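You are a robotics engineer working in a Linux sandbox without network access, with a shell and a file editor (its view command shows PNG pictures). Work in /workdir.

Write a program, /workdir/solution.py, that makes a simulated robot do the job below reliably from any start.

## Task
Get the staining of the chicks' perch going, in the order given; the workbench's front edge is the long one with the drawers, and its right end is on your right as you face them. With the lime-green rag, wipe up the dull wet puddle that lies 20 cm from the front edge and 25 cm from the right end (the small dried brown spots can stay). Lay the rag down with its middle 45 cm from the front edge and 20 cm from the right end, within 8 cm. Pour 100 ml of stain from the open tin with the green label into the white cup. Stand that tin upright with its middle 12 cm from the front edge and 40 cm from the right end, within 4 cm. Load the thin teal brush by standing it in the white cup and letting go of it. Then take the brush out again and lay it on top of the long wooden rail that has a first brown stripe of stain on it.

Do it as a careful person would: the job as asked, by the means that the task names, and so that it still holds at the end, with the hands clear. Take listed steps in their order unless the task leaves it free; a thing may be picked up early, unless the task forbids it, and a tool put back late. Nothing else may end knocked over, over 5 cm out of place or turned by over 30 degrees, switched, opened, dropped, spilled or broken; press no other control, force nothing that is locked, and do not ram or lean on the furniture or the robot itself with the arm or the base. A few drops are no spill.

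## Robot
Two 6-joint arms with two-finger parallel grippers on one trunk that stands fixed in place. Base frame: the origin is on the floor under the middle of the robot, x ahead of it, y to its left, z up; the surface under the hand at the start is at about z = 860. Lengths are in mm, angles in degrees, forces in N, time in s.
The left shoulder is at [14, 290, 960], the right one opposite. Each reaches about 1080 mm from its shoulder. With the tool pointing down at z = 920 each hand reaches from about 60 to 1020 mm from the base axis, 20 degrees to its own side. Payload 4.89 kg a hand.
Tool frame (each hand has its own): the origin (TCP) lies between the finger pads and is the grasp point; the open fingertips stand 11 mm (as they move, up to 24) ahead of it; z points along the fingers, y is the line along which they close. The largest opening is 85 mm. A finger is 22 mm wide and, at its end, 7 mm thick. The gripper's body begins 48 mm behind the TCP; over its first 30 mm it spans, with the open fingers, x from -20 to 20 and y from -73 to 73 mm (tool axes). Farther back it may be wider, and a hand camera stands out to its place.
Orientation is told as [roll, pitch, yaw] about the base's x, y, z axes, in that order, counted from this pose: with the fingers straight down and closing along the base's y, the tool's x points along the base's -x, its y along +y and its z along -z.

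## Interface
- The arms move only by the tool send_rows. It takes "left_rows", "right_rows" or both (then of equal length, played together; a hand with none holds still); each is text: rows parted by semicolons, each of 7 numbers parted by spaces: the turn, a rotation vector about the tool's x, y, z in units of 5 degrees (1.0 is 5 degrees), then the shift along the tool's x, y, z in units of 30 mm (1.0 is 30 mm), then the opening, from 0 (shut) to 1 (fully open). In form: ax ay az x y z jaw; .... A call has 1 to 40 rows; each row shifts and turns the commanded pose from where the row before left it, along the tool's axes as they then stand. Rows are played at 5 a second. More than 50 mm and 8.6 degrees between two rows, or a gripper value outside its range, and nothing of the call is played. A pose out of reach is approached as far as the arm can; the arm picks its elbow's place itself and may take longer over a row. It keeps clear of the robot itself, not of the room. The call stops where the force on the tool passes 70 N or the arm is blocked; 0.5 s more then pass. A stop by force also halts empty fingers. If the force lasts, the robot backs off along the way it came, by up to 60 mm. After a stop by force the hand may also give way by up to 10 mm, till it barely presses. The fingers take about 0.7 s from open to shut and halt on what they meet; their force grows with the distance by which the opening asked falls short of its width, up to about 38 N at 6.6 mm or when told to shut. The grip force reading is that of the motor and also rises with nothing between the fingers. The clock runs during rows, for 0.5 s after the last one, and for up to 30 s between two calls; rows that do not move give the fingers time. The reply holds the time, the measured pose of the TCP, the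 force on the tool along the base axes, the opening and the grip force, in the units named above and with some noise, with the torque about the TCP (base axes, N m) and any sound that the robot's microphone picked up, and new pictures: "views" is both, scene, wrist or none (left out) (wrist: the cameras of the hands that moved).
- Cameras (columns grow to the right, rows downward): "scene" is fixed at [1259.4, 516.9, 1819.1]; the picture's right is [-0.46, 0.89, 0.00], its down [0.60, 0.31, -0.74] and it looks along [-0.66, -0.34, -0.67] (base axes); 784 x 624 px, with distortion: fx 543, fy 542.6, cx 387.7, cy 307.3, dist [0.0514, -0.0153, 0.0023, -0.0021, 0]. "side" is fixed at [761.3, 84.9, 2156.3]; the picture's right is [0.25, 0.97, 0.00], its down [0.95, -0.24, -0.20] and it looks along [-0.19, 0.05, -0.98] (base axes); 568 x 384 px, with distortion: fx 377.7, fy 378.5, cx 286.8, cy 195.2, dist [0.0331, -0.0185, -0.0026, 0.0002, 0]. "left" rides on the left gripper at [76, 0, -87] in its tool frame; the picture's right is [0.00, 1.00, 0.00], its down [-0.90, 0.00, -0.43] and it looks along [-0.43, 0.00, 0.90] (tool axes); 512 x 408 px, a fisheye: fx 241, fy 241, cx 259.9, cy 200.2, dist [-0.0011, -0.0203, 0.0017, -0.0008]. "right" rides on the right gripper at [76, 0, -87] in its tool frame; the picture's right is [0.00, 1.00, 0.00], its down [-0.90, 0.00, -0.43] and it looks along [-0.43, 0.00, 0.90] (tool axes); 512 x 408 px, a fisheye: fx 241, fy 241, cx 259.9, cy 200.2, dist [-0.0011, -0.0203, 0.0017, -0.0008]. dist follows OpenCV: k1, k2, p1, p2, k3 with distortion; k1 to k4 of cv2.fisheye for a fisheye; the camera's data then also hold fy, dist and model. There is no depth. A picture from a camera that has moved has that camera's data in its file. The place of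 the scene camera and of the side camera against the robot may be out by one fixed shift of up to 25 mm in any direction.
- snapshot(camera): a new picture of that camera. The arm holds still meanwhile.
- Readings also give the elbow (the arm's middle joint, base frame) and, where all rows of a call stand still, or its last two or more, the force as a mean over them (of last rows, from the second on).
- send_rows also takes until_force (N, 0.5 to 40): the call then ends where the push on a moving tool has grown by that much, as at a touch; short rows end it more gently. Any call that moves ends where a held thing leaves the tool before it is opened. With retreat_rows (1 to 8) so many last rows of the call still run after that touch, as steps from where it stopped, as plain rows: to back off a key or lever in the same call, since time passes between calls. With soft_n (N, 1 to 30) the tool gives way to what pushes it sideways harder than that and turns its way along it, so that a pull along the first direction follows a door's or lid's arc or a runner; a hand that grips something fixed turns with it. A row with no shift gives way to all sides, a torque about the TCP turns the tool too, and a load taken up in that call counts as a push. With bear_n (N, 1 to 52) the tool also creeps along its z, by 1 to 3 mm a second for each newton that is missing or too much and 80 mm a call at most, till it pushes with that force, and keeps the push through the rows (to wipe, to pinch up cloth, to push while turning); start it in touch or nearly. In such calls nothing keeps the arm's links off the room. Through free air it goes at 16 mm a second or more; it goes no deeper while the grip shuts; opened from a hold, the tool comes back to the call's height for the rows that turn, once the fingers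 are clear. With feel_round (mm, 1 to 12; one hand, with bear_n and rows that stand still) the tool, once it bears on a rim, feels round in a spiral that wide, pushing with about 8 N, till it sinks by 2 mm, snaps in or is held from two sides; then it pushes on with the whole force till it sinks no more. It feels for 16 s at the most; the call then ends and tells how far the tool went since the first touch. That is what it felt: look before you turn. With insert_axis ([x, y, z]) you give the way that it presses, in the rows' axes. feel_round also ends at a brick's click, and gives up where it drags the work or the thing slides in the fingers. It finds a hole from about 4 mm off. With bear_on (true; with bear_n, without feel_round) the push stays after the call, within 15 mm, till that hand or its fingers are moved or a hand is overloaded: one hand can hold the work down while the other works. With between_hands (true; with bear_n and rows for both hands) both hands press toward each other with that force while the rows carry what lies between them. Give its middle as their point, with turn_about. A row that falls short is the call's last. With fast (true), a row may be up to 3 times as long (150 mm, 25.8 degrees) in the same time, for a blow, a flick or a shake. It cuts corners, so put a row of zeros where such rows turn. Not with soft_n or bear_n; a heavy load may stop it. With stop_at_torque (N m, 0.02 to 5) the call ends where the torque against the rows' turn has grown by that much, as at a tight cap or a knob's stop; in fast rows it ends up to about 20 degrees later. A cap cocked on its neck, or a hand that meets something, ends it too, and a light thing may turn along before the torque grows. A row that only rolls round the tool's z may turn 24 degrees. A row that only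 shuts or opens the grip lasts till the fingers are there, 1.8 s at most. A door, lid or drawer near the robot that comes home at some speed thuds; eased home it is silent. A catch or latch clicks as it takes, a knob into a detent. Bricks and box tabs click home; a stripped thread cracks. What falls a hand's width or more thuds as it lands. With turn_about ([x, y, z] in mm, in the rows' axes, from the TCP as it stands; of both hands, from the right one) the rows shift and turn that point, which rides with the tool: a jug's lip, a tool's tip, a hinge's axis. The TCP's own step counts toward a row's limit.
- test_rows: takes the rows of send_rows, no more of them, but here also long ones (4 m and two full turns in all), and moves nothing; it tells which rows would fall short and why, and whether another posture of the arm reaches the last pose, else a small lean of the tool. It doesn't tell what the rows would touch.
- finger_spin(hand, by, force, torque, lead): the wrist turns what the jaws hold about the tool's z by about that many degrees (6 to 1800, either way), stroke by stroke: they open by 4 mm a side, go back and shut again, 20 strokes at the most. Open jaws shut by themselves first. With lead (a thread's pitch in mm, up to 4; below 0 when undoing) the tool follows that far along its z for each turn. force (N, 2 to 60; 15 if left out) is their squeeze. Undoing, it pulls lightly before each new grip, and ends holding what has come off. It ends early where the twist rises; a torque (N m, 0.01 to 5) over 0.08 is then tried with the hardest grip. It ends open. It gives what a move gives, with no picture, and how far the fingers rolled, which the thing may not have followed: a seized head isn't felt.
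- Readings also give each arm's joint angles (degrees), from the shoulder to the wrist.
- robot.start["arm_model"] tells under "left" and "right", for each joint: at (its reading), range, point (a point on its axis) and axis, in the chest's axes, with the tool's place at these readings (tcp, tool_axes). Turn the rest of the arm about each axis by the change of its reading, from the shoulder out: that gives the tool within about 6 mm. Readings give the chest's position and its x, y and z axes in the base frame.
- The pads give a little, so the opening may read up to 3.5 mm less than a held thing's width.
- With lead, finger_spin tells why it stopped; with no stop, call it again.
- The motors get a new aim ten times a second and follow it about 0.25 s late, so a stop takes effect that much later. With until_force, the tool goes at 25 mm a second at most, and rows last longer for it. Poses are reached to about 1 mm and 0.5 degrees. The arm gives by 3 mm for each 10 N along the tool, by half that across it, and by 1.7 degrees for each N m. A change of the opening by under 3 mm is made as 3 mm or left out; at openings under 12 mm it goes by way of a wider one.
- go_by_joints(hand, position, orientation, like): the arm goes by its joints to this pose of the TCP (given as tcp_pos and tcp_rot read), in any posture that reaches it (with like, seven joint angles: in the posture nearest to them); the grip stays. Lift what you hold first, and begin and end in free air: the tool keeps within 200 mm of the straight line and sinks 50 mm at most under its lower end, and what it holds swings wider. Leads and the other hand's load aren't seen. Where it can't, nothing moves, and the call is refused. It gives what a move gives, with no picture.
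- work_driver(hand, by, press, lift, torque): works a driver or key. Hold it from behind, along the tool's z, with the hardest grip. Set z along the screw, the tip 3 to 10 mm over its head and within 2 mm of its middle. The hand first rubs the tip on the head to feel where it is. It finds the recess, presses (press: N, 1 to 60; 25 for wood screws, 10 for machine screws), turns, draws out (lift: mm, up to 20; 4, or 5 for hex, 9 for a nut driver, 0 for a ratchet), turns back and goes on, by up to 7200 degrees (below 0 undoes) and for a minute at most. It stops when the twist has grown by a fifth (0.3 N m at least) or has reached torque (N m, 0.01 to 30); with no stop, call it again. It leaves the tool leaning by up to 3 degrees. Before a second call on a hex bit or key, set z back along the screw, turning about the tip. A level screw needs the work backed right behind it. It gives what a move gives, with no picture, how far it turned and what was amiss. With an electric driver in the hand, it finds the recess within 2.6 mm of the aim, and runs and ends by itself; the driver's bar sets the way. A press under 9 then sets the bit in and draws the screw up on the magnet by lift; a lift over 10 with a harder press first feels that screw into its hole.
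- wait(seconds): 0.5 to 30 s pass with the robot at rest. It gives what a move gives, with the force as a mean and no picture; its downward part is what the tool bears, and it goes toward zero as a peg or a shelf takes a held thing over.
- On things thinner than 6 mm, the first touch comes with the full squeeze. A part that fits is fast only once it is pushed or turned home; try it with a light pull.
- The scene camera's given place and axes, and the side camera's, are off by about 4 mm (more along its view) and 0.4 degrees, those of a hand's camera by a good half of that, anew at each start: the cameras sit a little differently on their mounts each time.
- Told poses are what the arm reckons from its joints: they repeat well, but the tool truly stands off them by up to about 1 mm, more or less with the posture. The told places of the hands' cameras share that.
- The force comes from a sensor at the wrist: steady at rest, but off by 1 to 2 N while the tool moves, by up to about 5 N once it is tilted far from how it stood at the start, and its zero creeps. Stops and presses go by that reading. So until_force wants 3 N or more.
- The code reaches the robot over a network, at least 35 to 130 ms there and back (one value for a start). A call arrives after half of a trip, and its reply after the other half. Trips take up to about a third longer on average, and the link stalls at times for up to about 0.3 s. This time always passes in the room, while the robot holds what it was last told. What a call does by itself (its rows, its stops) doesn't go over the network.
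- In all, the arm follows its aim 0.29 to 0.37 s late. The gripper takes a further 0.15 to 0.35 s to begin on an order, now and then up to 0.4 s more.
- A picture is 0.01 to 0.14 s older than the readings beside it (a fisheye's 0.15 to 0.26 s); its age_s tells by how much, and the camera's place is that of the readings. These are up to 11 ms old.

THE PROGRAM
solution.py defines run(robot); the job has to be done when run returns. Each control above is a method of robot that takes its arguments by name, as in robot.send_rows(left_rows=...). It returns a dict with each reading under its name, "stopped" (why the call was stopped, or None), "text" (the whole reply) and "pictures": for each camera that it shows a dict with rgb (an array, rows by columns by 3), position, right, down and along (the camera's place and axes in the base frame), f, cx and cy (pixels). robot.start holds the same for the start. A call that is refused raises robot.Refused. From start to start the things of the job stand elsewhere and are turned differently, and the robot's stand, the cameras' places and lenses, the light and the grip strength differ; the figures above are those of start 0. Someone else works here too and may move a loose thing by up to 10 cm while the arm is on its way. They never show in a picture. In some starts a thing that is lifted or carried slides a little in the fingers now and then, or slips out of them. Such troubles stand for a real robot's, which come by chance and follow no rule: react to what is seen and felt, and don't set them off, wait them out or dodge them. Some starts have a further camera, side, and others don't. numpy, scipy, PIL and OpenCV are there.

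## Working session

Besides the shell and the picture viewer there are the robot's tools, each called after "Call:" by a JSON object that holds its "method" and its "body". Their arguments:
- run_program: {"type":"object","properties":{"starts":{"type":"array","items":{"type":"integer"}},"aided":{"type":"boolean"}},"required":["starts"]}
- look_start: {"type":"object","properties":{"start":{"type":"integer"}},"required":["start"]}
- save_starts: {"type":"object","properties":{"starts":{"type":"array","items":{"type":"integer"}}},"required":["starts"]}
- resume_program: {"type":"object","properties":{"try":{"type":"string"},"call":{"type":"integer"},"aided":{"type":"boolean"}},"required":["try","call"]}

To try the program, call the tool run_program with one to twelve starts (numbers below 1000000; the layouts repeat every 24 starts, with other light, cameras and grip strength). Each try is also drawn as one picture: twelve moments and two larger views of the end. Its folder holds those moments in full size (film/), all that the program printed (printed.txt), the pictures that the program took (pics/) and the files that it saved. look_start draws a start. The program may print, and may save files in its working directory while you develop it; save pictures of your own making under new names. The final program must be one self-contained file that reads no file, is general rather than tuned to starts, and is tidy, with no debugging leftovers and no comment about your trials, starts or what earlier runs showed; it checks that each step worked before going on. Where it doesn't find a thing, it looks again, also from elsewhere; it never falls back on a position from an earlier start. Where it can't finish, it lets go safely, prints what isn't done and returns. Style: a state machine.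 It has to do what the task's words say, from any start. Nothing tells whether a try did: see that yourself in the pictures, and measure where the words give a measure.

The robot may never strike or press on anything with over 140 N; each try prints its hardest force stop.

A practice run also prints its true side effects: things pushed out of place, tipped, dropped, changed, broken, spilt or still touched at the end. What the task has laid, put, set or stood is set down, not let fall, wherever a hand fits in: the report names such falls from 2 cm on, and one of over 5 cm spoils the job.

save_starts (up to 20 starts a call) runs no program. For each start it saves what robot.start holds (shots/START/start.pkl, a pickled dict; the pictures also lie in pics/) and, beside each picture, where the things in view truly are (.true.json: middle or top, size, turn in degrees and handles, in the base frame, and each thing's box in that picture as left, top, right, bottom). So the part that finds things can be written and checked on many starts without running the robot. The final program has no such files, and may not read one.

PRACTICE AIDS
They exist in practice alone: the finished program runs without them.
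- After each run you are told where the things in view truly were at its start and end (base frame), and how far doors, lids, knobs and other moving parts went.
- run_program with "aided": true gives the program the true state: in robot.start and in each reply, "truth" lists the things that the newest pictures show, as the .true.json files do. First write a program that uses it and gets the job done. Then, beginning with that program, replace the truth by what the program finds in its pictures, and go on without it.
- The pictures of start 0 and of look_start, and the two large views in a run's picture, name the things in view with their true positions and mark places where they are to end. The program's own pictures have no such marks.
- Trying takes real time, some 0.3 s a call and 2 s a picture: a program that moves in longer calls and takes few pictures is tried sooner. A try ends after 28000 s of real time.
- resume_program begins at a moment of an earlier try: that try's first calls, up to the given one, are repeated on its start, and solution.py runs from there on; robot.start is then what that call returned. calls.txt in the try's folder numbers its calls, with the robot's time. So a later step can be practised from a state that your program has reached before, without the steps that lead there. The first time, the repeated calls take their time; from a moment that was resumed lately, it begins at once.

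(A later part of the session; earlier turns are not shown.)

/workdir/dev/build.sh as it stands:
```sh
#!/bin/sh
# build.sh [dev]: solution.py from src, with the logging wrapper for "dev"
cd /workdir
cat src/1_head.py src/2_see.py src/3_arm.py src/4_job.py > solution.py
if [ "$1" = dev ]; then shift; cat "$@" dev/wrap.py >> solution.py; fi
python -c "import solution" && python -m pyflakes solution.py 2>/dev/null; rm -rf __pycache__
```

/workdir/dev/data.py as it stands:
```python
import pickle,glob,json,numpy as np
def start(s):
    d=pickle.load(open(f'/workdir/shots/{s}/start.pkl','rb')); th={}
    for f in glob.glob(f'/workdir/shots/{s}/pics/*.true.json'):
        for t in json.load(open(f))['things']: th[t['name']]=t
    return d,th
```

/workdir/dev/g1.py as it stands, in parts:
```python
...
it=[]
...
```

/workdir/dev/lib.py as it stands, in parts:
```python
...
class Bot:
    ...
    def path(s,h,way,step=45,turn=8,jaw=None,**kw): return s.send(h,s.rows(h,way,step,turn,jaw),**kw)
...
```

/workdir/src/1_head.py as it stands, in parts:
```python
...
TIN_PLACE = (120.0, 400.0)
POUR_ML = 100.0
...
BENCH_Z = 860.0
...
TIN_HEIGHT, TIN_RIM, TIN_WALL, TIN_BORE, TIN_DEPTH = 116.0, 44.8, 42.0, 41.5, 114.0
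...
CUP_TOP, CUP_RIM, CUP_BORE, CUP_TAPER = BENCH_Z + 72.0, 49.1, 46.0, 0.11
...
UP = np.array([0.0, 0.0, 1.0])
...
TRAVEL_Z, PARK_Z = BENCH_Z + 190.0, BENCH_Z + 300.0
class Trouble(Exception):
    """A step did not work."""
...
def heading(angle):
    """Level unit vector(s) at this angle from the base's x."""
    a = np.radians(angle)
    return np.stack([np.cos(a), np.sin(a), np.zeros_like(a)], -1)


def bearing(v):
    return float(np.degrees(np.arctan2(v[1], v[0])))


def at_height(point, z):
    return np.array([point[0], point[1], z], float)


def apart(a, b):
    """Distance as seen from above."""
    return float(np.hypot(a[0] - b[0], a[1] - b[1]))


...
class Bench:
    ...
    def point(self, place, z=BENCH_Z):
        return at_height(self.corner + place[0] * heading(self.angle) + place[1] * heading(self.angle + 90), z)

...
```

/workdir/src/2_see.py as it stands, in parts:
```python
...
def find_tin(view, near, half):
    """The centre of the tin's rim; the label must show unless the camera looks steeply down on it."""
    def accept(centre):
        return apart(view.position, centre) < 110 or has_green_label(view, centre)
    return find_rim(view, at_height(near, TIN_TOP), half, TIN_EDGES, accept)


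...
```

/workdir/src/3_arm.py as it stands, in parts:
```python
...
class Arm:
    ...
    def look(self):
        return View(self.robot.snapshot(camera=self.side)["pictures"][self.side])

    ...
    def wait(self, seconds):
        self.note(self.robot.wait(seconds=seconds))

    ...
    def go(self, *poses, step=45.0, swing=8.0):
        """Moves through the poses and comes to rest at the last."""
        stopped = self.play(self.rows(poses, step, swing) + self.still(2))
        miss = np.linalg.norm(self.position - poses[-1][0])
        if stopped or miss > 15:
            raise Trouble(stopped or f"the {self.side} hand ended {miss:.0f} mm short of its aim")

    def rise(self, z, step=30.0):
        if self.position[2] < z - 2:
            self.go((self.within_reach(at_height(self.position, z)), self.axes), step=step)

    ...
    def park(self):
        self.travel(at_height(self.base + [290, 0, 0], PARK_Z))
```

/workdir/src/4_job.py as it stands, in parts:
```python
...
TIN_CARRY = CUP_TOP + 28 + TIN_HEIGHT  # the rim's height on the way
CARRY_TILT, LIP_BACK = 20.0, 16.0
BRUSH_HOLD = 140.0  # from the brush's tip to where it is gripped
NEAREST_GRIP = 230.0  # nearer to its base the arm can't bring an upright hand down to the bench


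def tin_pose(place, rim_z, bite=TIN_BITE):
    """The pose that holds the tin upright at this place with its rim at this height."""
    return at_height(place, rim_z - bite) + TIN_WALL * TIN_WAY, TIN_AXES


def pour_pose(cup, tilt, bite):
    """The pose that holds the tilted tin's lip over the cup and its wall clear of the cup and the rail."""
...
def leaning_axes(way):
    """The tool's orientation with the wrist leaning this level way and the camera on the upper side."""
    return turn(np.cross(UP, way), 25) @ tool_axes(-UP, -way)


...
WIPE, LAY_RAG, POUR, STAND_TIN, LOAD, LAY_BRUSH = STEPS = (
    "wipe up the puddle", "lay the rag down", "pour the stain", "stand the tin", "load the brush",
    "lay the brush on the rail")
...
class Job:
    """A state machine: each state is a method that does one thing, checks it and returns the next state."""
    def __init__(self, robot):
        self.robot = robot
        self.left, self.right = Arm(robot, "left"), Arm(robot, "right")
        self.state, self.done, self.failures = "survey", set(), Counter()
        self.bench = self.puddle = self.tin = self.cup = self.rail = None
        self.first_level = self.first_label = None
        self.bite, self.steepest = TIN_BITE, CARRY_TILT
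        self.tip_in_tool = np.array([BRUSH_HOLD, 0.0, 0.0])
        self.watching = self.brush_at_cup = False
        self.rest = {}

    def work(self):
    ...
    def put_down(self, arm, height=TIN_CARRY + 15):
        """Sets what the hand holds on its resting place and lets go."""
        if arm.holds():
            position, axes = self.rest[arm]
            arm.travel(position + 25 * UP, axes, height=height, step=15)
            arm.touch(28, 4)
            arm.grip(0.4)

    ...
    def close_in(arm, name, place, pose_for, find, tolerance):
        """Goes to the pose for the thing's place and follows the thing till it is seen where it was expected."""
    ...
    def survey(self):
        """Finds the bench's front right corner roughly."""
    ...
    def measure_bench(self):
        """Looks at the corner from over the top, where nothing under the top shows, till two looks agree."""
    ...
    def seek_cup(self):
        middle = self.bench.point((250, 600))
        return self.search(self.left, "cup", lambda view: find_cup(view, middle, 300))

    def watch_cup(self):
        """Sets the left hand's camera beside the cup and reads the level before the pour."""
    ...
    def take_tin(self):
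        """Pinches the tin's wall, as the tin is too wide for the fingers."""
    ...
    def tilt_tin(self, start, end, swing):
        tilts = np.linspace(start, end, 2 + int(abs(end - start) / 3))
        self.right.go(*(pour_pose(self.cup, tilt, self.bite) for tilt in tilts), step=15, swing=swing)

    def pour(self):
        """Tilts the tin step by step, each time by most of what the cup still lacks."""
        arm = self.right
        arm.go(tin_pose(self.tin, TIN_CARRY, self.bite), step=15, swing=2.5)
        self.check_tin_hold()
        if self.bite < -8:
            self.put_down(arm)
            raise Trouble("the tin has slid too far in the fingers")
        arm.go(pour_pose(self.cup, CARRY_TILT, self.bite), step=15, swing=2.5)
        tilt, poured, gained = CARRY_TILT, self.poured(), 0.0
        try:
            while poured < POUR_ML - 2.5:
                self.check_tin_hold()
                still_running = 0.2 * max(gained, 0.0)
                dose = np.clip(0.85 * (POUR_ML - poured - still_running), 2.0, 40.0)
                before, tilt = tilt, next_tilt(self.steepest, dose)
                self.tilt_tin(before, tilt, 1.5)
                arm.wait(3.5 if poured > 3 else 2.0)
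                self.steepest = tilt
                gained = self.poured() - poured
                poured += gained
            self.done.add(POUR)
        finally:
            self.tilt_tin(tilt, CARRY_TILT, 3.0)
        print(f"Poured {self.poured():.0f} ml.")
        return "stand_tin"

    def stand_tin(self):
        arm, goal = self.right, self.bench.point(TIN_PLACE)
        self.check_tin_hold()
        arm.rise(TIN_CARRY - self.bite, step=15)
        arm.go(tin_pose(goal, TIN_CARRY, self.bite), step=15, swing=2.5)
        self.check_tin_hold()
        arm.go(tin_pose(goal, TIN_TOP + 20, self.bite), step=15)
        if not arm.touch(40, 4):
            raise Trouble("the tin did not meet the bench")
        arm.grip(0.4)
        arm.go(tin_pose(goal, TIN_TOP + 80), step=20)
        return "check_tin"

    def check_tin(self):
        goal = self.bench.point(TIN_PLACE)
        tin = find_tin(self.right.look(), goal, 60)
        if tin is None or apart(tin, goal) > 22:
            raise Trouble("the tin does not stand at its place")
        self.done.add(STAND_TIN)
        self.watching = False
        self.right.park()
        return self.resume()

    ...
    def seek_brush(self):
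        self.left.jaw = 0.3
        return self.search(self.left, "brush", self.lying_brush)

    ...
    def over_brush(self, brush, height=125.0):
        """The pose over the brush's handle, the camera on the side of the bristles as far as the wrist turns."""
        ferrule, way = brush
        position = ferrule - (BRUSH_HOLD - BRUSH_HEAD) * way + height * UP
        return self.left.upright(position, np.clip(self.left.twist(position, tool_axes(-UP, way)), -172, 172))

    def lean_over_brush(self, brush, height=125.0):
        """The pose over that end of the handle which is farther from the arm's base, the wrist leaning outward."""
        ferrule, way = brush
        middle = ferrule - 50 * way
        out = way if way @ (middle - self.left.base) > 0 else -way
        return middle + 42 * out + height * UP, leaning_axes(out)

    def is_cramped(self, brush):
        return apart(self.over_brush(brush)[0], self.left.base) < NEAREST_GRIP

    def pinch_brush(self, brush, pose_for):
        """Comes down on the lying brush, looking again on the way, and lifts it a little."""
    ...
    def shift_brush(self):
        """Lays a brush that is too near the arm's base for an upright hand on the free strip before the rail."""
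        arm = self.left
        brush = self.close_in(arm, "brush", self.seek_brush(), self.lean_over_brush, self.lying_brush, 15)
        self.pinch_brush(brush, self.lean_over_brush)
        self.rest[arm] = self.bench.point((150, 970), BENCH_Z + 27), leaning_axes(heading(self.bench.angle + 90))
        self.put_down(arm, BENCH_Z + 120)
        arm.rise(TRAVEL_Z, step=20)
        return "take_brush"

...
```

```bash
cd /workdir && cat dev/exp_pour.py; cat runs/012_start0/printed.txt; cat runs/011_start67/printed.txt; ls runs/012_start0
```

```text
_plain=run
def run(robot):
    if apart(robot.start['left_tcp_pos'],[454.2,136.7])>0.5: return _plain(robot)
    j=Job(robot); j.survey(); j.done|={WIPE,LAY_RAG}; j.watching=True
    j.take_tin(); arm=j.right
    j.cup=j.bench.point((230,380),CUP_TOP)
    arm.go(tin_pose(j.tin,TIN_CARRY,j.bite),step=15,swing=2.5)
    arm.go(pour_pose(j.cup,CARRY_TILT,j.bite),step=15,swing=2.5); t=CARRY_TILT
    for n in (28.5,35.8,41.9,47.1,51.5,55.1,58.5,59.3,59.5):
        j.tilt_tin(t,n,1.5); arm.wait(3.5); t=n; print(round(np.degrees(np.arccos(-arm.axes[2,2])),1),end=' ')
    j.tilt_tin(t,CARRY_TILT,3.0); j.stand_tin()
28.9 35.4 41.9 47.4 51.5 55.0 58.3 59.4 59.6 {'stopped': None, 'text': "left hand would fall short: row 2 (row 2: the arm would meet the robot's body; short by 102.0 mm and 0.0 degrees; no clear posture reaches the last pose from here; it does with the tool turned by [-11.0, 11.0, 0.0] degrees about the base axes)", 'left hand would fall short': "row 2 (row 2: the arm would meet the robot's body; short by 102.0 mm and 0.0 degrees; no clear posture reaches the last pose from here; it does with the tool turned by [-11.0, 11.0, 0.0] degrees about the base axes)", 'truth': [{'name': 'microfibre rag', 'centre': [822.0, -262.0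, 863.0], 'corners': [[947.0, -376.0, 863.0], [935.0, -132.0, 863.0], [688.0, -143.0, 863.0], [701.0, -386.0, 863.0]], 'top_z': 865.0, 'own_corners': [[688.0, -143.0, 863.0], [701.0, -386.0, 863.0], [947.0, -376.0, 863.0], [935.0, -132.0, 863.0]], 'lies_open': 1.0}, {'name': 'workbench', 'top': [595.0, 370.0, 860.0], 'size': [1560.0, 730.0], 'yaw': -90.0}, {'name': 'open stain tin', 'centre': [491.0, 30.0, 918.0], 'size': [90.0, 88.0, 116.0], 'yaw': -165.0, 'tilt': 0, 'foot_top_z': [860.0, 976.0]}, {'name': 'stain cup', 'centre': [395.0, 178.0, 896.0], 'size': [98.0, 96.0, 72.0], 'yaw': 75.0, 'tilt': 0, 'foot_top_z': [860.0, 932.0]}, {'name': 'teal brush', 'centre': [289.0, 427.0, 865.0], 'size': [199.0, 14.0, 10.0], 'yaw': -1.0, 'tilt': 0, 'foot_top_z': [860.0, 870.0]}, {'name': 'long perch rail', 'centre': [540.0, 500.0, 879.0], 'size': [770.0, 89.0, 38.0], 'yaw': -90.0, 'tilt': 0, 'foot_top_z': [860.0, 898.0]}, {'name': 'stirring stick', 'centre': [285.0, 720.0, 862.0], 'size': [22.0, 4.0, 230.0], 'yaw': -90.0, 'tilt': 90, 'foot_top_z': [860.0, 864.0]}, {'name': 'middle bench drawer', 'centre': [416.0, 370.0, 730.0], 'handles': [[182.0, 370.0, 751.0]], 'moves': 'slides', 'axis': [-1.0, 0.0, 0.0], 'now': 0.0, 'shut_open': [0.0, 330.0]}, {'name': 'sanding block', 'centre': [685.0, 470.0, 875.0], 'size': [110.0, 62.0, 30.0], 'yaw': -96.0, 'tilt': 0, 'foot_top_z': [860.0, 890.0]}]}
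{'stopped': None, 'text': 'every row is in reach', 'every row is in reach': '', 'truth': [{'name': 'microfibre rag', 'centre': [822.0, -262.0, 863.0], 'corners': [[947.0, -376.0, 863.0], [935.0, -132.0, 863.0], [688.0, -143.0, 863.0], [701.0, -386.0, 863.0]], 'top_z': 865.0, 'own_corners': [[688.0, -143.0, 863.0], [701.0, -386.0, 863.0], [947.0, -376.0, 863.0], [935.0, -132.0, 863.0]], 'lies_open': 1.0}, {'name': 'workbench', 'top': [595.0, 370.0, 860.0], 'size': [1560.0, 730.0], 'yaw': -90.0}, {'name': 'open stain tin', 'centre': [491.0, 30.0, 918.0], 'size': [90.0, 88.0, 116.0], 'yaw': -165.0, 'tilt': 0, 'foot_top_z': [860.0, 976.0]}, {'name': 'stain cup', 'centre': [395.0, 178.0, 896.0], 'size': [98.0, 96.0, 72.0], 'yaw': 75.0, 'tilt': 0, 'foot_top_z': [860.0, 932.0]}, {'name': 'teal brush', 'centre': [289.0, 427.0, 865.0], 'size': [199.0, 14.0, 10.0], 'yaw': -1.0, 'tilt': 0, 'foot_top_z': [860.0, 870.0]}, {'name': 'long perch rail', 'centre': [540.0, 500.0, 879.0], 'size': [770.0, 89.0, 38.0], 'yaw': -90.0, 'tilt': 0, 'foot_top_z': [860.0, 898.0]}, {'name': 'stirring stick', 'centre': [285.0, 720.0, 862.0], 'size': [22.0, 4.0, 230.0], 'yaw': -90.0, 'tilt': 90, 'foot_top_z': [860.0, 864.0]}, {'name': 'middle bench drawer', 'centre': [416.0, 370.0, 730.0], 'handles': [[182.0, 370.0, 751.0]], 'moves': 'slides', 'axis': [-1.0, 0.0, 0.0], 'now': 0.0, 'shut_open': [0.0, 330.0]}, {'name': 'sanding block', 'centre': [685.0, 470.0, 875.0], 'size': [110.0, 62.0, 30.0], 'yaw': -96.0, 'tilt': 0, 'foot_top_z': [860.0, 890.0]}]}
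calls.pkl
calls.txt
film
film.png
log.pkl
pics
printed.txt
solution.py
```

```bash
cd /workdir && cat > dev/exp_cal.py <<'E'

def run(robot):
    j=Job(robot); j.survey(); j.measure_bench(); j.done|={WIPE,LAY_RAG}
    if WITH_CUP: j.watch_cup()
    j.watching=True
    j.take_tin(); arm=j.right
    if WITH_CUP: j.pour(); arm.rise(TIN_CARRY-j.bite,step=15)
    j.cup=j.bench.point((230,300),CUP_TOP)
    arm.go(tin_pose(j.tin,TIN_CARRY,j.bite),step=15,swing=2.5)
    arm.go(pour_pose(j.cup,CARRY_TILT,j.bite),step=15,swing=2.5); t=CARRY_TILT
    for n in (50,56,61,64,67,69):
        j.tilt_tin(t,n,1.5); arm.wait(5); t=n
    arm.wait(8); print(round(np.degrees(np.arccos(-arm.axes[2,2])),1))
    j.tilt_tin(t,CARRY_TILT,3.0); j.stand_tin()
E
echo "WITH_CUP=True" > dev/exp_flag.py; dev/build.sh dev dev/exp_flag.py dev/exp_cal.py
```

```text
(no output)
```

Call:
{"method": "run_program", "body": {"starts": [99,104,106,110], "aided": true}}

```text
start 99: the program ran to its end; ended at 196 s after 91 calls; force stops 0; side effects: spilled 93 ml or g; something was spilt; picture: runs/014_start99/film.png
truly, at the start (base frame, mm): microfibre rag middle [822.0, -262.0, 863.0], its own corners [[688.0, -143.0, 863.0], [701.0, -387.0, 863.0], [947.0, -376.0, 863.0], [935.0, -133.0, 863.0]], 100% lying open; workbench top [595.0, 370.0, 860.0], turned -90.0 degrees; open stain tin middle [530.0, 10.0, 918.0], turned -90.0 degrees; stain cup middle [393.0, 123.0, 896.0], turned 57.0 degrees; teal brush middle [252.0, 268.0, 865.0], turned -116.0 degrees; long perch rail middle [540.0, 500.0, 879.0], turned -90.0 degrees; red brush middle [650.0, 230.0, 865.0], turned -86.0 degrees; wide paint brush middle [715.0, 220.0, 868.0], turned -87.0 degrees; sanding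 block middle [685.0, 470.0, 875.0], turned -96.0 degrees
truly, at the end (base frame, mm): microfibre rag middle [822.0, -262.0, 863.0], its own corners [[688.0, -143.0, 863.0], [701.0, -387.0, 863.0], [947.0, -376.0, 863.0], [935.0, -133.0, 863.0]], 100% lying open; workbench top [595.0, 370.0, 860.0], turned -90.0 degrees; open stain tin middle [337.0, -27.0, 918.0], turned -90.0 degrees; stain cup middle [393.0, 123.0, 896.0], turned 57.0 degrees; teal brush middle [252.0, 268.0, 865.0], turned -116.0 degrees; long perch rail middle [540.0, 500.0, 879.0], turned -90.0 degrees; red brush middle [650.0, 230.0, 865.0], turned -86.0 degrees; right bench drawer middle [416.0, -90.0, 730.0], slid to 0.0 (shut 0.0, open 330.0); wide paint brush middle [715.0, 220.0, 868.0], turned -87.0 degrees; sanding block middle [685.0, 470.0, 875.0], turned -96.0 degrees
truly, parts that move: middle bench drawer slides from 0 (shut) to 330 (open) mm: 0 at the start, 0 to 0 on the way, 0 at the end; right bench drawer slides from 0 (shut) to 330 (open) mm: 0 at the start, 0 to 0 on the way, 0 at the end
Poured 99 ml.
69.1

start 104: the program ran to its end; ended at 190 s after 91 calls; force stops 0; side effects: spilled 95 ml or g; something was spilt; picture: runs/014_start104/film.png
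truly, at the start (base frame, mm): microfibre rag middle [972.0, -262.0, 863.0], its own corners [[838.0, -143.0, 863.0], [851.0, -386.0, 863.0], [1097.0, -376.0, 863.0], [1085.0, -132.0, 863.0]], 100% lying open; workbench top [745.0, 370.0, 860.0], turned -90.0 degrees; open stain tin middle [615.0, 16.0, 918.0], turned 25.0 degrees; stain cup middle [553.0, 189.0, 896.0], turned 48.0 degrees; teal brush middle [532.0, 402.0, 865.0], turned -152.0 degrees; long perch rail middle [690.0, 500.0, 879.0], turned -90.0 degrees
truly, at the end (base frame, mm): microfibre rag middle [972.0, -262.0, 863.0], its own corners [[838.0, -143.0, 863.0], [851.0, -386.0, 863.0], [1097.0, -376.0, 863.0], [1085.0, -132.0, 863.0]], 100% lying open; workbench top [745.0, 370.0, 860.0], turned -90.0 degrees; open stain tin middle [479.0, -30.0, 918.0], turned 27.0 degrees; stain cup middle [553.0, 189.0, 896.0], turned 48.0 degrees; teal brush middle [532.0, 402.0, 865.0], turned -152.0 degrees; long perch rail middle [690.0, 500.0, 879.0], turned -90.0 degrees; red brush middle [800.0, 230.0, 865.0], turned -86.0 degrees; sanding block middle [835.0, 470.0, 875.0], turned -96.0 degrees; wide paint brush middle [865.0, 220.0, 868.0], turned -87.0 degrees; stirring stick middle [435.0, 720.0, 862.0], turned -90.0 degrees
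truly, parts that move: right bench drawer slides from 0 (shut) to 330 (open) mm: 0 at the start, 0 to 0 on the way, 0 at the end; middle bench drawer slides from 0 (shut) to 330 (open) mm: 0 at the start, 0 to 0 on the way, 0 at the end
Poured 100 ml.
68.7

start 106: the program ran to its end; ended at 184 s after 91 calls; force stops 0; side effects: spilled 94 ml or g; something was spilt; picture: runs/014_start106/film.png
truly, at the start (base frame, mm): microfibre rag middle [972.0, -312.0, 863.0], its own corners [[838.0, -193.0, 863.0], [851.0, -437.0, 863.0], [1097.0, -426.0, 863.0], [1085.0, -183.0, 863.0]], 100% lying open; workbench top [745.0, 320.0, 860.0], turned -90.0 degrees; open stain tin middle [657.0, -5.0, 918.0], turned -166.0 degrees; stain cup middle [515.0, 94.0, 896.0], turned 52.0 degrees; teal brush middle [451.0, 273.0, 865.0], turned -178.0 degrees; long perch rail middle [690.0, 450.0, 879.0], turned -90.0 degrees
truly, at the end (base frame, mm): microfibre rag middle [972.0, -312.0, 863.0], its own corners [[838.0, -193.0, 863.0], [851.0, -437.0, 863.0], [1097.0, -426.0, 863.0], [1085.0, -183.0, 863.0]], 100% lying open; workbench top [745.0, 320.0, 860.0], turned -90.0 degrees; open stain tin middle [482.0, -81.0, 918.0], turned -159.0 degrees; stain cup middle [515.0, 94.0, 896.0], turned 52.0 degrees; teal brush middle [451.0, 273.0, 865.0], turned -178.0 degrees; long perch rail middle [690.0, 450.0, 879.0], turned -90.0 degrees; middle bench drawer middle [566.0, 320.0, 730.0], slid to 0.0 (shut 0.0, open 330.0); right bench drawer middle [566.0, -140.0, 730.0], slid to 0.0 (shut 0.0, open 330.0); red brush middle [800.0, 180.0, 865.0], turned -86.0 degrees; wide paint brush middle [865.0, 170.0, 868.0], turned -87.0 degrees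; sanding block middle [835.0, 420.0, 875.0], turned -96.0 degrees
truly, parts that move: right bench drawer slides from 0 (shut) to 330 (open) mm: 0 at the start, 0 to 0 on the way, 0 at the end; middle bench drawer slides from 0 (shut) to 330 (open) mm: 0 at the start, 0 to 0 on the way, 0 at the end
Poured 99 ml.
68.9

start 110: the program ran to its end; ended at 43 s after 27 calls; force stops 0; side effects: none; picture: runs/014_start110/film.png
truly, at the start (base frame, mm): microfibre rag middle [972.0, -412.0, 863.0], its own corners [[838.0, -293.0, 863.0], [851.0, -536.0, 863.0], [1097.0, -526.0, 863.0], [1085.0, -282.0, 863.0]], 100% lying open; workbench top [745.0, 220.0, 860.0], turned -90.0 degrees; open stain tin middle [648.0, -115.0, 918.0], turned -161.0 degrees; stain cup middle [516.0, -41.0, 896.0], turned 84.0 degrees; teal brush middle [464.0, 248.0, 865.0], turned 154.0 degrees; long perch rail middle [669.0, 342.0, 879.0], turned 94.0 degrees
truly, at the end (base frame, mm): microfibre rag middle [972.0, -412.0, 863.0], its own corners [[838.0, -293.0, 863.0], [851.0, -536.0, 863.0], [1097.0, -526.0, 863.0], [1085.0, -282.0, 863.0]], 100% lying open; workbench top [745.0, 220.0, 860.0], turned -90.0 degrees; open stain tin middle [653.0, -110.0, 918.0], turned -161.0 degrees; stain cup middle [516.0, -41.0, 896.0], turned 84.0 degrees; teal brush middle [464.0, 248.0, 865.0], turned 154.0 degrees; long perch rail middle [669.0, 342.0, 879.0], turned 94.0 degrees; red brush middle [800.0, 80.0, 865.0], turned -86.0 degrees; middle bench drawer middle [566.0, 220.0, 730.0], slid to 0.0 (shut 0.0, open 330.0); wide paint brush middle [865.0, 70.0, 868.0], turned -87.0 degrees; right bench drawer middle [566.0, -240.0, 730.0], slid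 to 0.0 (shut 0.0, open 330.0); lid middle [1050.0, -10.0, 979.0], turned -90.0 degrees; water jar middle [1040.0, -150.0, 915.0], turned -90.0 degrees; wood varnish tin middle [1050.0, -10.0, 918.0], turned -90.0 degrees; sanding block middle [835.0, 320.0, 875.0], turned -96.0 degrees
truly, parts that move: right bench drawer slides from 0 (shut) to 330 (open) mm: 0 at the start, 0 to 0 on the way, 0 at the end; middle bench drawer slides from 0 (shut) to 330 (open) mm: 0 at the start, 0 to 0 on the way, 0 at the end
CRASH Trouble('stopped in row 6 (right hand): the held thing left the tool; the commanded pose is now the measured one') 459
```

```bash
cd /workdir && echo "WITH_CUP=False" > dev/exp_flag.py; dev/build.sh dev dev/exp_flag.py dev/exp_cal.py
```

```text
(no output)
```

Call:
{"method": "run_program", "body": {"starts": [99,104,106,110], "aided": true}}

```text
start 99: the program ran to its end; ended at 125 s after 46 calls; force stops 0; side effects: spilled 202 ml or g; something was spilt; picture: runs/015_start99/film.png
truly, at the start (base frame, mm): microfibre rag middle [822.0, -262.0, 863.0], its own corners [[688.0, -143.0, 863.0], [701.0, -387.0, 863.0], [947.0, -376.0, 863.0], [935.0, -133.0, 863.0]], 100% lying open; workbench top [595.0, 370.0, 860.0], turned -90.0 degrees; open stain tin middle [530.0, 10.0, 918.0], turned -90.0 degrees; stain cup middle [393.0, 123.0, 896.0], turned 57.0 degrees; teal brush middle [252.0, 268.0, 865.0], turned -116.0 degrees; long perch rail middle [540.0, 500.0, 879.0], turned -90.0 degrees; red brush middle [650.0, 230.0, 865.0], turned -86.0 degrees; wide paint brush middle [715.0, 220.0, 868.0], turned -87.0 degrees; sanding block middle [685.0, 470.0, 875.0], turned -96.0 degrees
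truly, at the end (base frame, mm): microfibre rag middle [822.0, -262.0, 863.0], its own corners [[688.0, -143.0, 863.0], [701.0, -387.0, 863.0], [947.0, -376.0, 863.0], [935.0, -133.0, 863.0]], 100% lying open; workbench top [595.0, 370.0, 860.0], turned -90.0 degrees; open stain tin middle [336.0, -29.0, 918.0], turned -91.0 degrees; stain cup middle [393.0, 123.0, 896.0], turned 57.0 degrees; teal brush middle [252.0, 268.0, 865.0], turned -116.0 degrees; long perch rail middle [540.0, 500.0, 879.0], turned -90.0 degrees; right bench drawer middle [416.0, -90.0, 730.0], slid to 0.0 (shut 0.0, open 330.0); red brush middle [650.0, 230.0, 865.0], turned -86.0 degrees; stirring stick middle [285.0, 720.0, 862.0], turned -90.0 degrees; sanding block middle [685.0, 470.0, 875.0], turned -96.0 degrees
truly, parts that move: middle bench drawer slides from 0 (shut) to 330 (open) mm: 0 at the start, 0 to 0 on the way, 0 at the end; right bench drawer slides from 0 (shut) to 330 (open) mm: 0 at the start, 0 to 0 on the way, 0 at the end
69.0

start 104: the program ran to its end; ended at 118 s after 44 calls; force stops 0; side effects: spilled 199 ml or g; something was spilt; picture: runs/015_start104/film.png
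truly, at the start (base frame, mm): microfibre rag middle [972.0, -262.0, 863.0], its own corners [[838.0, -143.0, 863.0], [851.0, -386.0, 863.0], [1097.0, -376.0, 863.0], [1085.0, -132.0, 863.0]], 100% lying open; workbench top [745.0, 370.0, 860.0], turned -90.0 degrees; open stain tin middle [615.0, 16.0, 918.0], turned 25.0 degrees; stain cup middle [553.0, 189.0, 896.0], turned 48.0 degrees; teal brush middle [532.0, 402.0, 865.0], turned -152.0 degrees; long perch rail middle [690.0, 500.0, 879.0], turned -90.0 degrees
truly, at the end (base frame, mm): microfibre rag middle [972.0, -262.0, 863.0], its own corners [[838.0, -143.0, 863.0], [851.0, -386.0, 863.0], [1097.0, -376.0, 863.0], [1085.0, -132.0, 863.0]], 100% lying open; workbench top [745.0, 370.0, 860.0], turned -90.0 degrees; open stain tin middle [481.0, -30.0, 918.0], turned 27.0 degrees; stain cup middle [553.0, 189.0, 896.0], turned 48.0 degrees; teal brush middle [532.0, 402.0, 865.0], turned -152.0 degrees; long perch rail middle [690.0, 500.0, 879.0], turned -90.0 degrees; right bench drawer middle [566.0, -90.0, 730.0], slid to 0.0 (shut 0.0, open 330.0); red brush middle [800.0, 230.0, 865.0], turned -86.0 degrees; stirring stick middle [435.0, 720.0, 862.0], turned -90.0 degrees
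truly, parts that move: right bench drawer slides from 0 (shut) to 330 (open) mm: 0 at the start, 0 to 0 on the way, 0 at the end; middle bench drawer slides from 0 (shut) to 330 (open) mm: 0 at the start, 0 to 0 on the way, 0 at the end
69.1

start 106: the program ran to its end; ended at 115 s after 44 calls; force stops 0; side effects: spilled 197 ml or g; something was spilt; picture: runs/015_start106/film.png
truly, at the start (base frame, mm): microfibre rag middle [972.0, -312.0, 863.0], its own corners [[838.0, -193.0, 863.0], [851.0, -437.0, 863.0], [1097.0, -426.0, 863.0], [1085.0, -183.0, 863.0]], 100% lying open; workbench top [745.0, 320.0, 860.0], turned -90.0 degrees; open stain tin middle [657.0, -5.0, 918.0], turned -166.0 degrees; stain cup middle [515.0, 94.0, 896.0], turned 52.0 degrees; teal brush middle [451.0, 273.0, 865.0], turned -178.0 degrees; long perch rail middle [690.0, 450.0, 879.0], turned -90.0 degrees
truly, at the end (base frame, mm): microfibre rag middle [972.0, -312.0, 863.0], its own corners [[838.0, -193.0, 863.0], [851.0, -437.0, 863.0], [1097.0, -426.0, 863.0], [1085.0, -183.0, 863.0]], 100% lying open; workbench top [745.0, 320.0, 860.0], turned -90.0 degrees; open stain tin middle [480.0, -82.0, 918.0], turned -162.0 degrees; stain cup middle [515.0, 94.0, 896.0], turned 52.0 degrees; teal brush middle [451.0, 273.0, 865.0], turned -178.0 degrees; long perch rail middle [690.0, 450.0, 879.0], turned -90.0 degrees; right bench drawer middle [566.0, -140.0, 730.0], slid to 0.0 (shut 0.0, open 330.0); stirring stick middle [435.0, 670.0, 862.0], turned -90.0 degrees; red brush middle [800.0, 180.0, 865.0], turned -86.0 degrees
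truly, parts that move: right bench drawer slides from 0 (shut) to 330 (open) mm: 0 at the start, 0 to 0 on the way, 0 at the end; middle bench drawer slides from 0 (shut) to 330 (open) mm: 0 at the start, 0 to 0 on the way, 0 at the end
68.9

start 110: the program ran to its end; ended at 117 s after 44 calls; force stops 0; side effects: spilled 199 ml or g; something was spilt; picture: runs/015_start110/film.png
truly, at the start (base frame, mm): microfibre rag middle [972.0, -412.0, 863.0], its own corners [[838.0, -293.0, 863.0], [851.0, -536.0, 863.0], [1097.0, -526.0, 863.0], [1085.0, -282.0, 863.0]], 100% lying open; workbench top [745.0, 220.0, 860.0], turned -90.0 degrees; open stain tin middle [648.0, -115.0, 918.0], turned -161.0 degrees; stain cup middle [516.0, -41.0, 896.0], turned 84.0 degrees; teal brush middle [464.0, 248.0, 865.0], turned 154.0 degrees; long perch rail middle [669.0, 342.0, 879.0], turned 94.0 degrees
truly, at the end (base frame, mm): microfibre rag middle [972.0, -412.0, 863.0], its own corners [[838.0, -293.0, 863.0], [851.0, -536.0, 863.0], [1097.0, -526.0, 863.0], [1085.0, -282.0, 863.0]], 100% lying open; workbench top [745.0, 220.0, 860.0], turned -90.0 degrees; open stain tin middle [483.0, -176.0, 918.0], turned -158.0 degrees; stain cup middle [516.0, -41.0, 896.0], turned 84.0 degrees; teal brush middle [464.0, 248.0, 865.0], turned 154.0 degrees; long perch rail middle [669.0, 342.0, 879.0], turned 94.0 degrees; right bench drawer middle [566.0, -240.0, 730.0], slid to 0.0 (shut 0.0, open 330.0); stirring stick middle [435.0, 570.0, 862.0], turned -90.0 degrees; red brush middle [800.0, 80.0, 865.0], turned -86.0 degrees
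truly, parts that move: right bench drawer slides from 0 (shut) to 330 (open) mm: 0 at the start, 0 to 0 on the way, 0 at the end; middle bench drawer slides from 0 (shut) to 330 (open) mm: 0 at the start, 0 to 0 on the way, 0 at the end
68.8
```

```bash
cd /workdir && cat > dev/near.py <<'E'
import sys,pickle,glob,os; sys.path.insert(0,'dev')
from data import *
exec(''.join(open(f'src/{n}.py').read() for n in('1_head','2_see','3_arm','4_job')))
o=[]
for s in range(24):
    d,th=start(s); a=heading(th['teal brush']['yaw']); g=np.array(th['teal brush']['centre'])-41*a; c=np.array(th['stain cup']['centre'])-g
    w=th['workbench']['top']; goal=np.array([w[0]-385+120,w[1]-400,0])
    o.append((int(np.hypot(*c[:2])),s,int(c@a),int(abs(np.cross(a,c)[2])),int(apart(goal,th['stain cup']['centre']))))
print(sorted(o)[:6]); print('cup to tin goal',sorted(x[4] for x in o)[:6])
for r in sorted(glob.glob('runs/0*')):
    if r<'runs/008' or not os.path.exists(r+'/log.pkl'): continue
    L=pickle.load(open(r+'/log.pkl','rb')); last={}
    for i,l in enumerate(L):
        for n in('teal brush','open stain tin','stain cup','microfibre rag'):
            t=l['truth'].get(n)
            if t:
                own={'teal brush':('take_brush/check','stand_brush','retake','lay_b','check_b','shift'),'open stain tin':('take_tin/check','pour','stand_tin','check_tin'),'microfibre rag':('check_rag',),'stain cup':()}[n]
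                if l['tag'].startswith(own): last[n]='done'
                if last.get(n)!='done':
                    if n in last and apart(last[n][0]['centre'],t['centre'])>15: print(r[5:],n,last[n][1],last[n][0]['centre'],last[n][0].get('yaw'),'->',l['tag'],t['centre'],t.get('yaw'))
                    last[n]=(t,l['tag'])
E
python dev/near.py
```

```text
[(121, 7, 39, 115, 179), (138, 4, -33, 134, 189), (178, 23, 150, 95, 169), (181, 10, -16, 181, 177), (191, 17, 7, 191, 227), (219, 3, 109, 190, 165)]
cup to tin goal [143, 152, 156, 161, 165, 169]
008_start8 teal brush take_brush/close_in [533.0, 402.0, 865.0] -152.0 -> take_brush [505.0, 496.0, 865.0] -148.0
009_start35 teal brush take_brush [389.0, 342.0, 865.0] -120.0 -> take_brush/search [362.0, 249.0, 865.0] -120.0
```

```bash
cd /workdir && python - <<'E'
p='src/4_job.py'; s=open(p).read()
def rep(a,b):
    global s
    assert s.count(a)==1,a
    s=s.replace(a,b)
rep('''NEAREST_GRIP = 230.0  # nearer to its base the arm can't bring an upright hand down to the bench
''','''BASE_ROOM, CUP_ROOM = 230.0, 108.0  # nearer to the arm's base or the cup an upright hand can't get down
GULP = 12.0  # ml: the least that runs over the tin's lip at a time
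''')
rep('while poured < POUR_ML - 2.5:','while poured < POUR_ML - GULP / 2:')
rep('''        """The pose over that end of the handle which is farther from the arm's base, the wrist leaning outward."""
        ferrule, way = brush
        middle = ferrule - 50 * way
        out = way if way @ (middle - self.left.base) > 0 else -way
''','''        """The pose over that end of the handle which is farther from the obstacle, the wrist leaning away."""
        ferrule, way = brush
        middle = ferrule - 50 * way
        out = way if way @ (middle - self.obstacle) > 0 else -way
''')
rep('''        return apart(self.over_brush(brush)[0], self.left.base) < NEAREST_GRIP
''','''        """Whether the arm's base or the cup keeps an upright hand from the handle; notes which."""
        for place, room in ((self.left.base, BASE_ROOM), (self.cup, CUP_ROOM)):
            if place is not None and apart(self.over_brush(brush)[0], place) < room:
                self.obstacle = place
                return True
        return False
''')
rep('''"""Lays a brush that is too near the arm's base for an upright hand on the free strip before the rail."""''','''"""Lays a brush that an upright hand can't get at on the free strip before the rail."""''')
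rep('self.bench = self.puddle = self.tin = self.cup = self.rail = None','self.bench = self.puddle = self.tin = self.cup = self.rail = self.obstacle = None')
rep('''    def stand_tin(self):
        arm, goal = self.right, self.bench.point(TIN_PLACE)
''','''    def tin_goal(self):
        """The tin's place, shifted within its tolerance if the cup stands close to it."""
        goal = self.bench.point(TIN_PLACE)
        shift = CUP_RIM + TIN_RIM + 8 - apart(goal, self.cup)
        if shift > 26:
            raise Trouble("the cup stands on the tin's place")
        return goal + max(shift, 0.0) * heading(bearing(goal - self.cup))

    def stand_tin(self):
        arm, goal = self.right, self.tin_goal()
''')
rep('''    def check_tin(self):
        goal = self.bench.point(TIN_PLACE)
        tin = find_tin(self.right.look(), goal, 60)
        if tin is None or apart(tin, goal) > 22:
''','''    def check_tin(self):
        goal = self.bench.point(TIN_PLACE)
        tin = find_tin(self.right.look(), goal, 60)
        if tin is None or apart(tin, goal) > 30:
''')
open(p,'w').write(s)
E
grep -n "self.cup = \|self.cup, None" src/4_job.py; awk 'length>120{print FILENAME":"FNR}' src/*.py
cat > dev/exp_near.py <<'E'

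def run(robot):
    j=Job(robot); j.survey(); j.measure_bench(); j.right.park(); j.done|={WIPE,LAY_RAG,POUR,STAND_TIN}
    j.cup=j.seek_cup(); arm=j.left; b=j.seek_brush()
    j.obstacle=b[0]-300*b[1]
    b=j.close_in(arm,"brush",b,j.lean_over_brush,j.lying_brush,15); j.pinch_brush(b,j.lean_over_brush)
    out=heading(90.) if j.cup[1]>50 else heading(100.)
    j.rest[arm]=at_height(j.cup,BENCH_Z+27)+82*np.cross(UP,out)+70*out,leaning_axes(out)
    j.put_down(arm,BENCH_Z+140); arm.rise(TRAVEL_Z,step=20)
    j.review=lambda:'end'; j.state='seek_rail'; j.work()
E
dev/build.sh dev dev/exp_near.py; python dev/fake.py 0 7 19
```

```text
84:        self.bench = self.puddle = self.tin = self.cup = self.rail = self.obstacle = None
284:        self.cup = self.close_in(self.left, "cup", self.seek_cup(), watch_pose,
493:            self.cup = self.seek_cup()
495:        near, self.cup = self.cup, None
496:        self.cup = self.close_in(arm, "cup", near, lambda place: self.dip_pose(place, 60, CUP_TOP + 50, 20),
509:        self.cup = self.cup if cup is None else cup
516:            self.cup = self.seek_cup()
0 t 240 calls 83 pics 55 ['Poured 96 ml.', 'The job is done.'] {} {} 
7 t 243 calls 84 pics 55 ['Poured 96 ml.', 'The job is done.'] {} {} 
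19 t 278 calls 97 pics 59 ['Poured 96 ml.', 'The job is done.'] {} {} shifted
```

Call:
{"method": "run_program", "body": {"starts": [104,106,110], "aided": true}}

```text
start 104: the program ran to its end; ended at 187 s after 90 calls; force stops 0; side effects: none; picture: runs/016_start104/film.png
truly, at the start (base frame, mm): microfibre rag middle [972.0, -262.0, 863.0], its own corners [[838.0, -143.0, 863.0], [851.0, -386.0, 863.0], [1097.0, -376.0, 863.0], [1085.0, -132.0, 863.0]], 100% lying open; workbench top [745.0, 370.0, 860.0], turned -90.0 degrees; open stain tin middle [615.0, 16.0, 918.0], turned 25.0 degrees; stain cup middle [553.0, 189.0, 896.0], turned 48.0 degrees; teal brush middle [532.0, 402.0, 865.0], turned -152.0 degrees; long perch rail middle [690.0, 500.0, 879.0], turned -90.0 degrees
truly, at the end (base frame, mm): microfibre rag middle [972.0, -262.0, 863.0], its own corners [[838.0, -143.0, 863.0], [851.0, -386.0, 863.0], [1097.0, -376.0, 863.0], [1085.0, -132.0, 863.0]], 100% lying open; workbench top [745.0, 370.0, 860.0], turned -90.0 degrees; open stain tin middle [615.0, 16.0, 918.0], turned 25.0 degrees; stain cup middle [553.0, 189.0, 896.0], turned 48.0 degrees; teal brush middle [690.0, 513.0, 903.0], turned -91.0 degrees; long perch rail middle [690.0, 500.0, 879.0], turned -90.0 degrees; stirring stick middle [435.0, 720.0, 862.0], turned -90.0 degrees
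truly, parts that move: right bench drawer slides from 0 (shut) to 330 (open) mm: 0 at the start, 0 to 0 on the way, 0 at the end; middle bench drawer slides from 0 (shut) to 330 (open) mm: 0 at the start, 0 to 0 on the way, 0 at the end; left bench drawer slides from 0 (shut) to 330 (open) mm: 0 at the start, 0 to 0 on the way, 0 at the end; drill chuck turns from 0 (shut) to 360 (open) degrees: 0 at the start, 0 to 0 on the way, 0 at the end; drill trigger slides from 0 (shut) to 8 (open) mm: -0 at the start, -0 to -0 on the way, -0 at the end; drill direction switch slides from 0 (shut) to 8 (open) mm: 0 at the start, 0 to 0 on the way, 0 at the end
The job is done.

start 106: the program ran to its end; ended at 181 s after 90 calls; force stops 0; side effects: none; picture: runs/016_start106/film.png
truly, at the start (base frame, mm): microfibre rag middle [972.0, -312.0, 863.0], its own corners [[838.0, -193.0, 863.0], [851.0, -437.0, 863.0], [1097.0, -426.0, 863.0], [1085.0, -183.0, 863.0]], 100% lying open; workbench top [745.0, 320.0, 860.0], turned -90.0 degrees; open stain tin middle [657.0, -5.0, 918.0], turned -166.0 degrees; stain cup middle [515.0, 94.0, 896.0], turned 52.0 degrees; teal brush middle [451.0, 273.0, 865.0], turned -178.0 degrees; long perch rail middle [690.0, 450.0, 879.0], turned -90.0 degrees
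truly, at the end (base frame, mm): microfibre rag middle [972.0, -312.0, 863.0], its own corners [[838.0, -193.0, 863.0], [851.0, -437.0, 863.0], [1097.0, -426.0, 863.0], [1085.0, -183.0, 863.0]], 100% lying open; workbench top [745.0, 320.0, 860.0], turned -90.0 degrees; open stain tin middle [657.0, -5.0, 918.0], turned -166.0 degrees; stain cup middle [515.0, 94.0, 896.0], turned 52.0 degrees; teal brush middle [690.0, 461.0, 903.0], turned -90.0 degrees; long perch rail middle [690.0, 450.0, 879.0], turned -90.0 degrees; stirring stick middle [435.0, 670.0, 862.0], turned -90.0 degrees
truly, parts that move: right bench drawer slides from 0 (shut) to 330 (open) mm: 0 at the start, 0 to 0 on the way, 0 at the end; middle bench drawer slides from 0 (shut) to 330 (open) mm: 0 at the start, 0 to 0 on the way, 0 at the end; left bench drawer slides from 0 (shut) to 330 (open) mm: 0 at the start, 0 to 0 on the way, 0 at the end; drill chuck turns from 0 (shut) to 360 (open) degrees: 0 at the start, 0 to 0 on the way, 0 at the end; drill trigger slides from 0 (shut) to 8 (open) mm: -0 at the start, -0 to -0 on the way, -0 at the end; drill direction switch slides from 0 (shut) to 8 (open) mm: 0 at the start, 0 to 0 on the way, 0 at the end
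The job is done.

start 110: the program ran to its end; ended at 236 s after 122 calls; force stops 0; side effects: stain cup was pushed out of place; picture: runs/016_start110/film.png
truly, at the start (base frame, mm): microfibre rag middle [972.0, -412.0, 863.0], its own corners [[838.0, -293.0, 863.0], [851.0, -536.0, 863.0], [1097.0, -526.0, 863.0], [1085.0, -282.0, 863.0]], 100% lying open; workbench top [745.0, 220.0, 860.0], turned -90.0 degrees; open stain tin middle [648.0, -115.0, 918.0], turned -161.0 degrees; stain cup middle [516.0, -41.0, 896.0], turned 84.0 degrees; teal brush middle [464.0, 248.0, 865.0], turned 154.0 degrees; long perch rail middle [669.0, 342.0, 879.0], turned 94.0 degrees
truly, at the end (base frame, mm): microfibre rag middle [972.0, -412.0, 863.0], its own corners [[838.0, -293.0, 863.0], [851.0, -536.0, 863.0], [1097.0, -526.0, 863.0], [1085.0, -282.0, 863.0]], 100% lying open; workbench top [745.0, 220.0, 860.0], turned -90.0 degrees; open stain tin middle [649.0, -115.0, 918.0], turned -161.0 degrees; stain cup middle [563.0, -150.0, 896.0], turned 92.0 degrees; teal brush middle [668.0, 341.0, 903.0], turned -86.0 degrees; long perch rail middle [669.0, 342.0, 879.0], turned 94.0 degrees; stirring stick middle [435.0, 570.0, 862.0], turned -90.0 degrees
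truly, parts that move: right bench drawer slides from 0 (shut) to 330 (open) mm: 0 at the start, 0 to 0 on the way, 0 at the end; middle bench drawer slides from 0 (shut) to 330 (open) mm: 0 at the start, 0 to 0 on the way, 0 at the end; left bench drawer slides from 0 (shut) to 330 (open) mm: 0 at the start, 0 to 0 on the way, 0 at the end; drill chuck turns from 0 (shut) to 360 (open) degrees: 0 at the start, 0 to 0 on the way, 0 at the end; drill trigger slides from 0 (shut) to 8 (open) mm: -0 at the start, -0 to -0 on the way, -0 at the end; drill direction switch slides from 0 (shut) to 8 (open) mm: 0 at the start, 0 to 0 on the way, 0 at the end
stand_brush: stopped in row 6 (left hand): the held thing left the tool; the commanded pose is now the measured one
retake_brush: the brush does not stand in the cup
The job is done.
```

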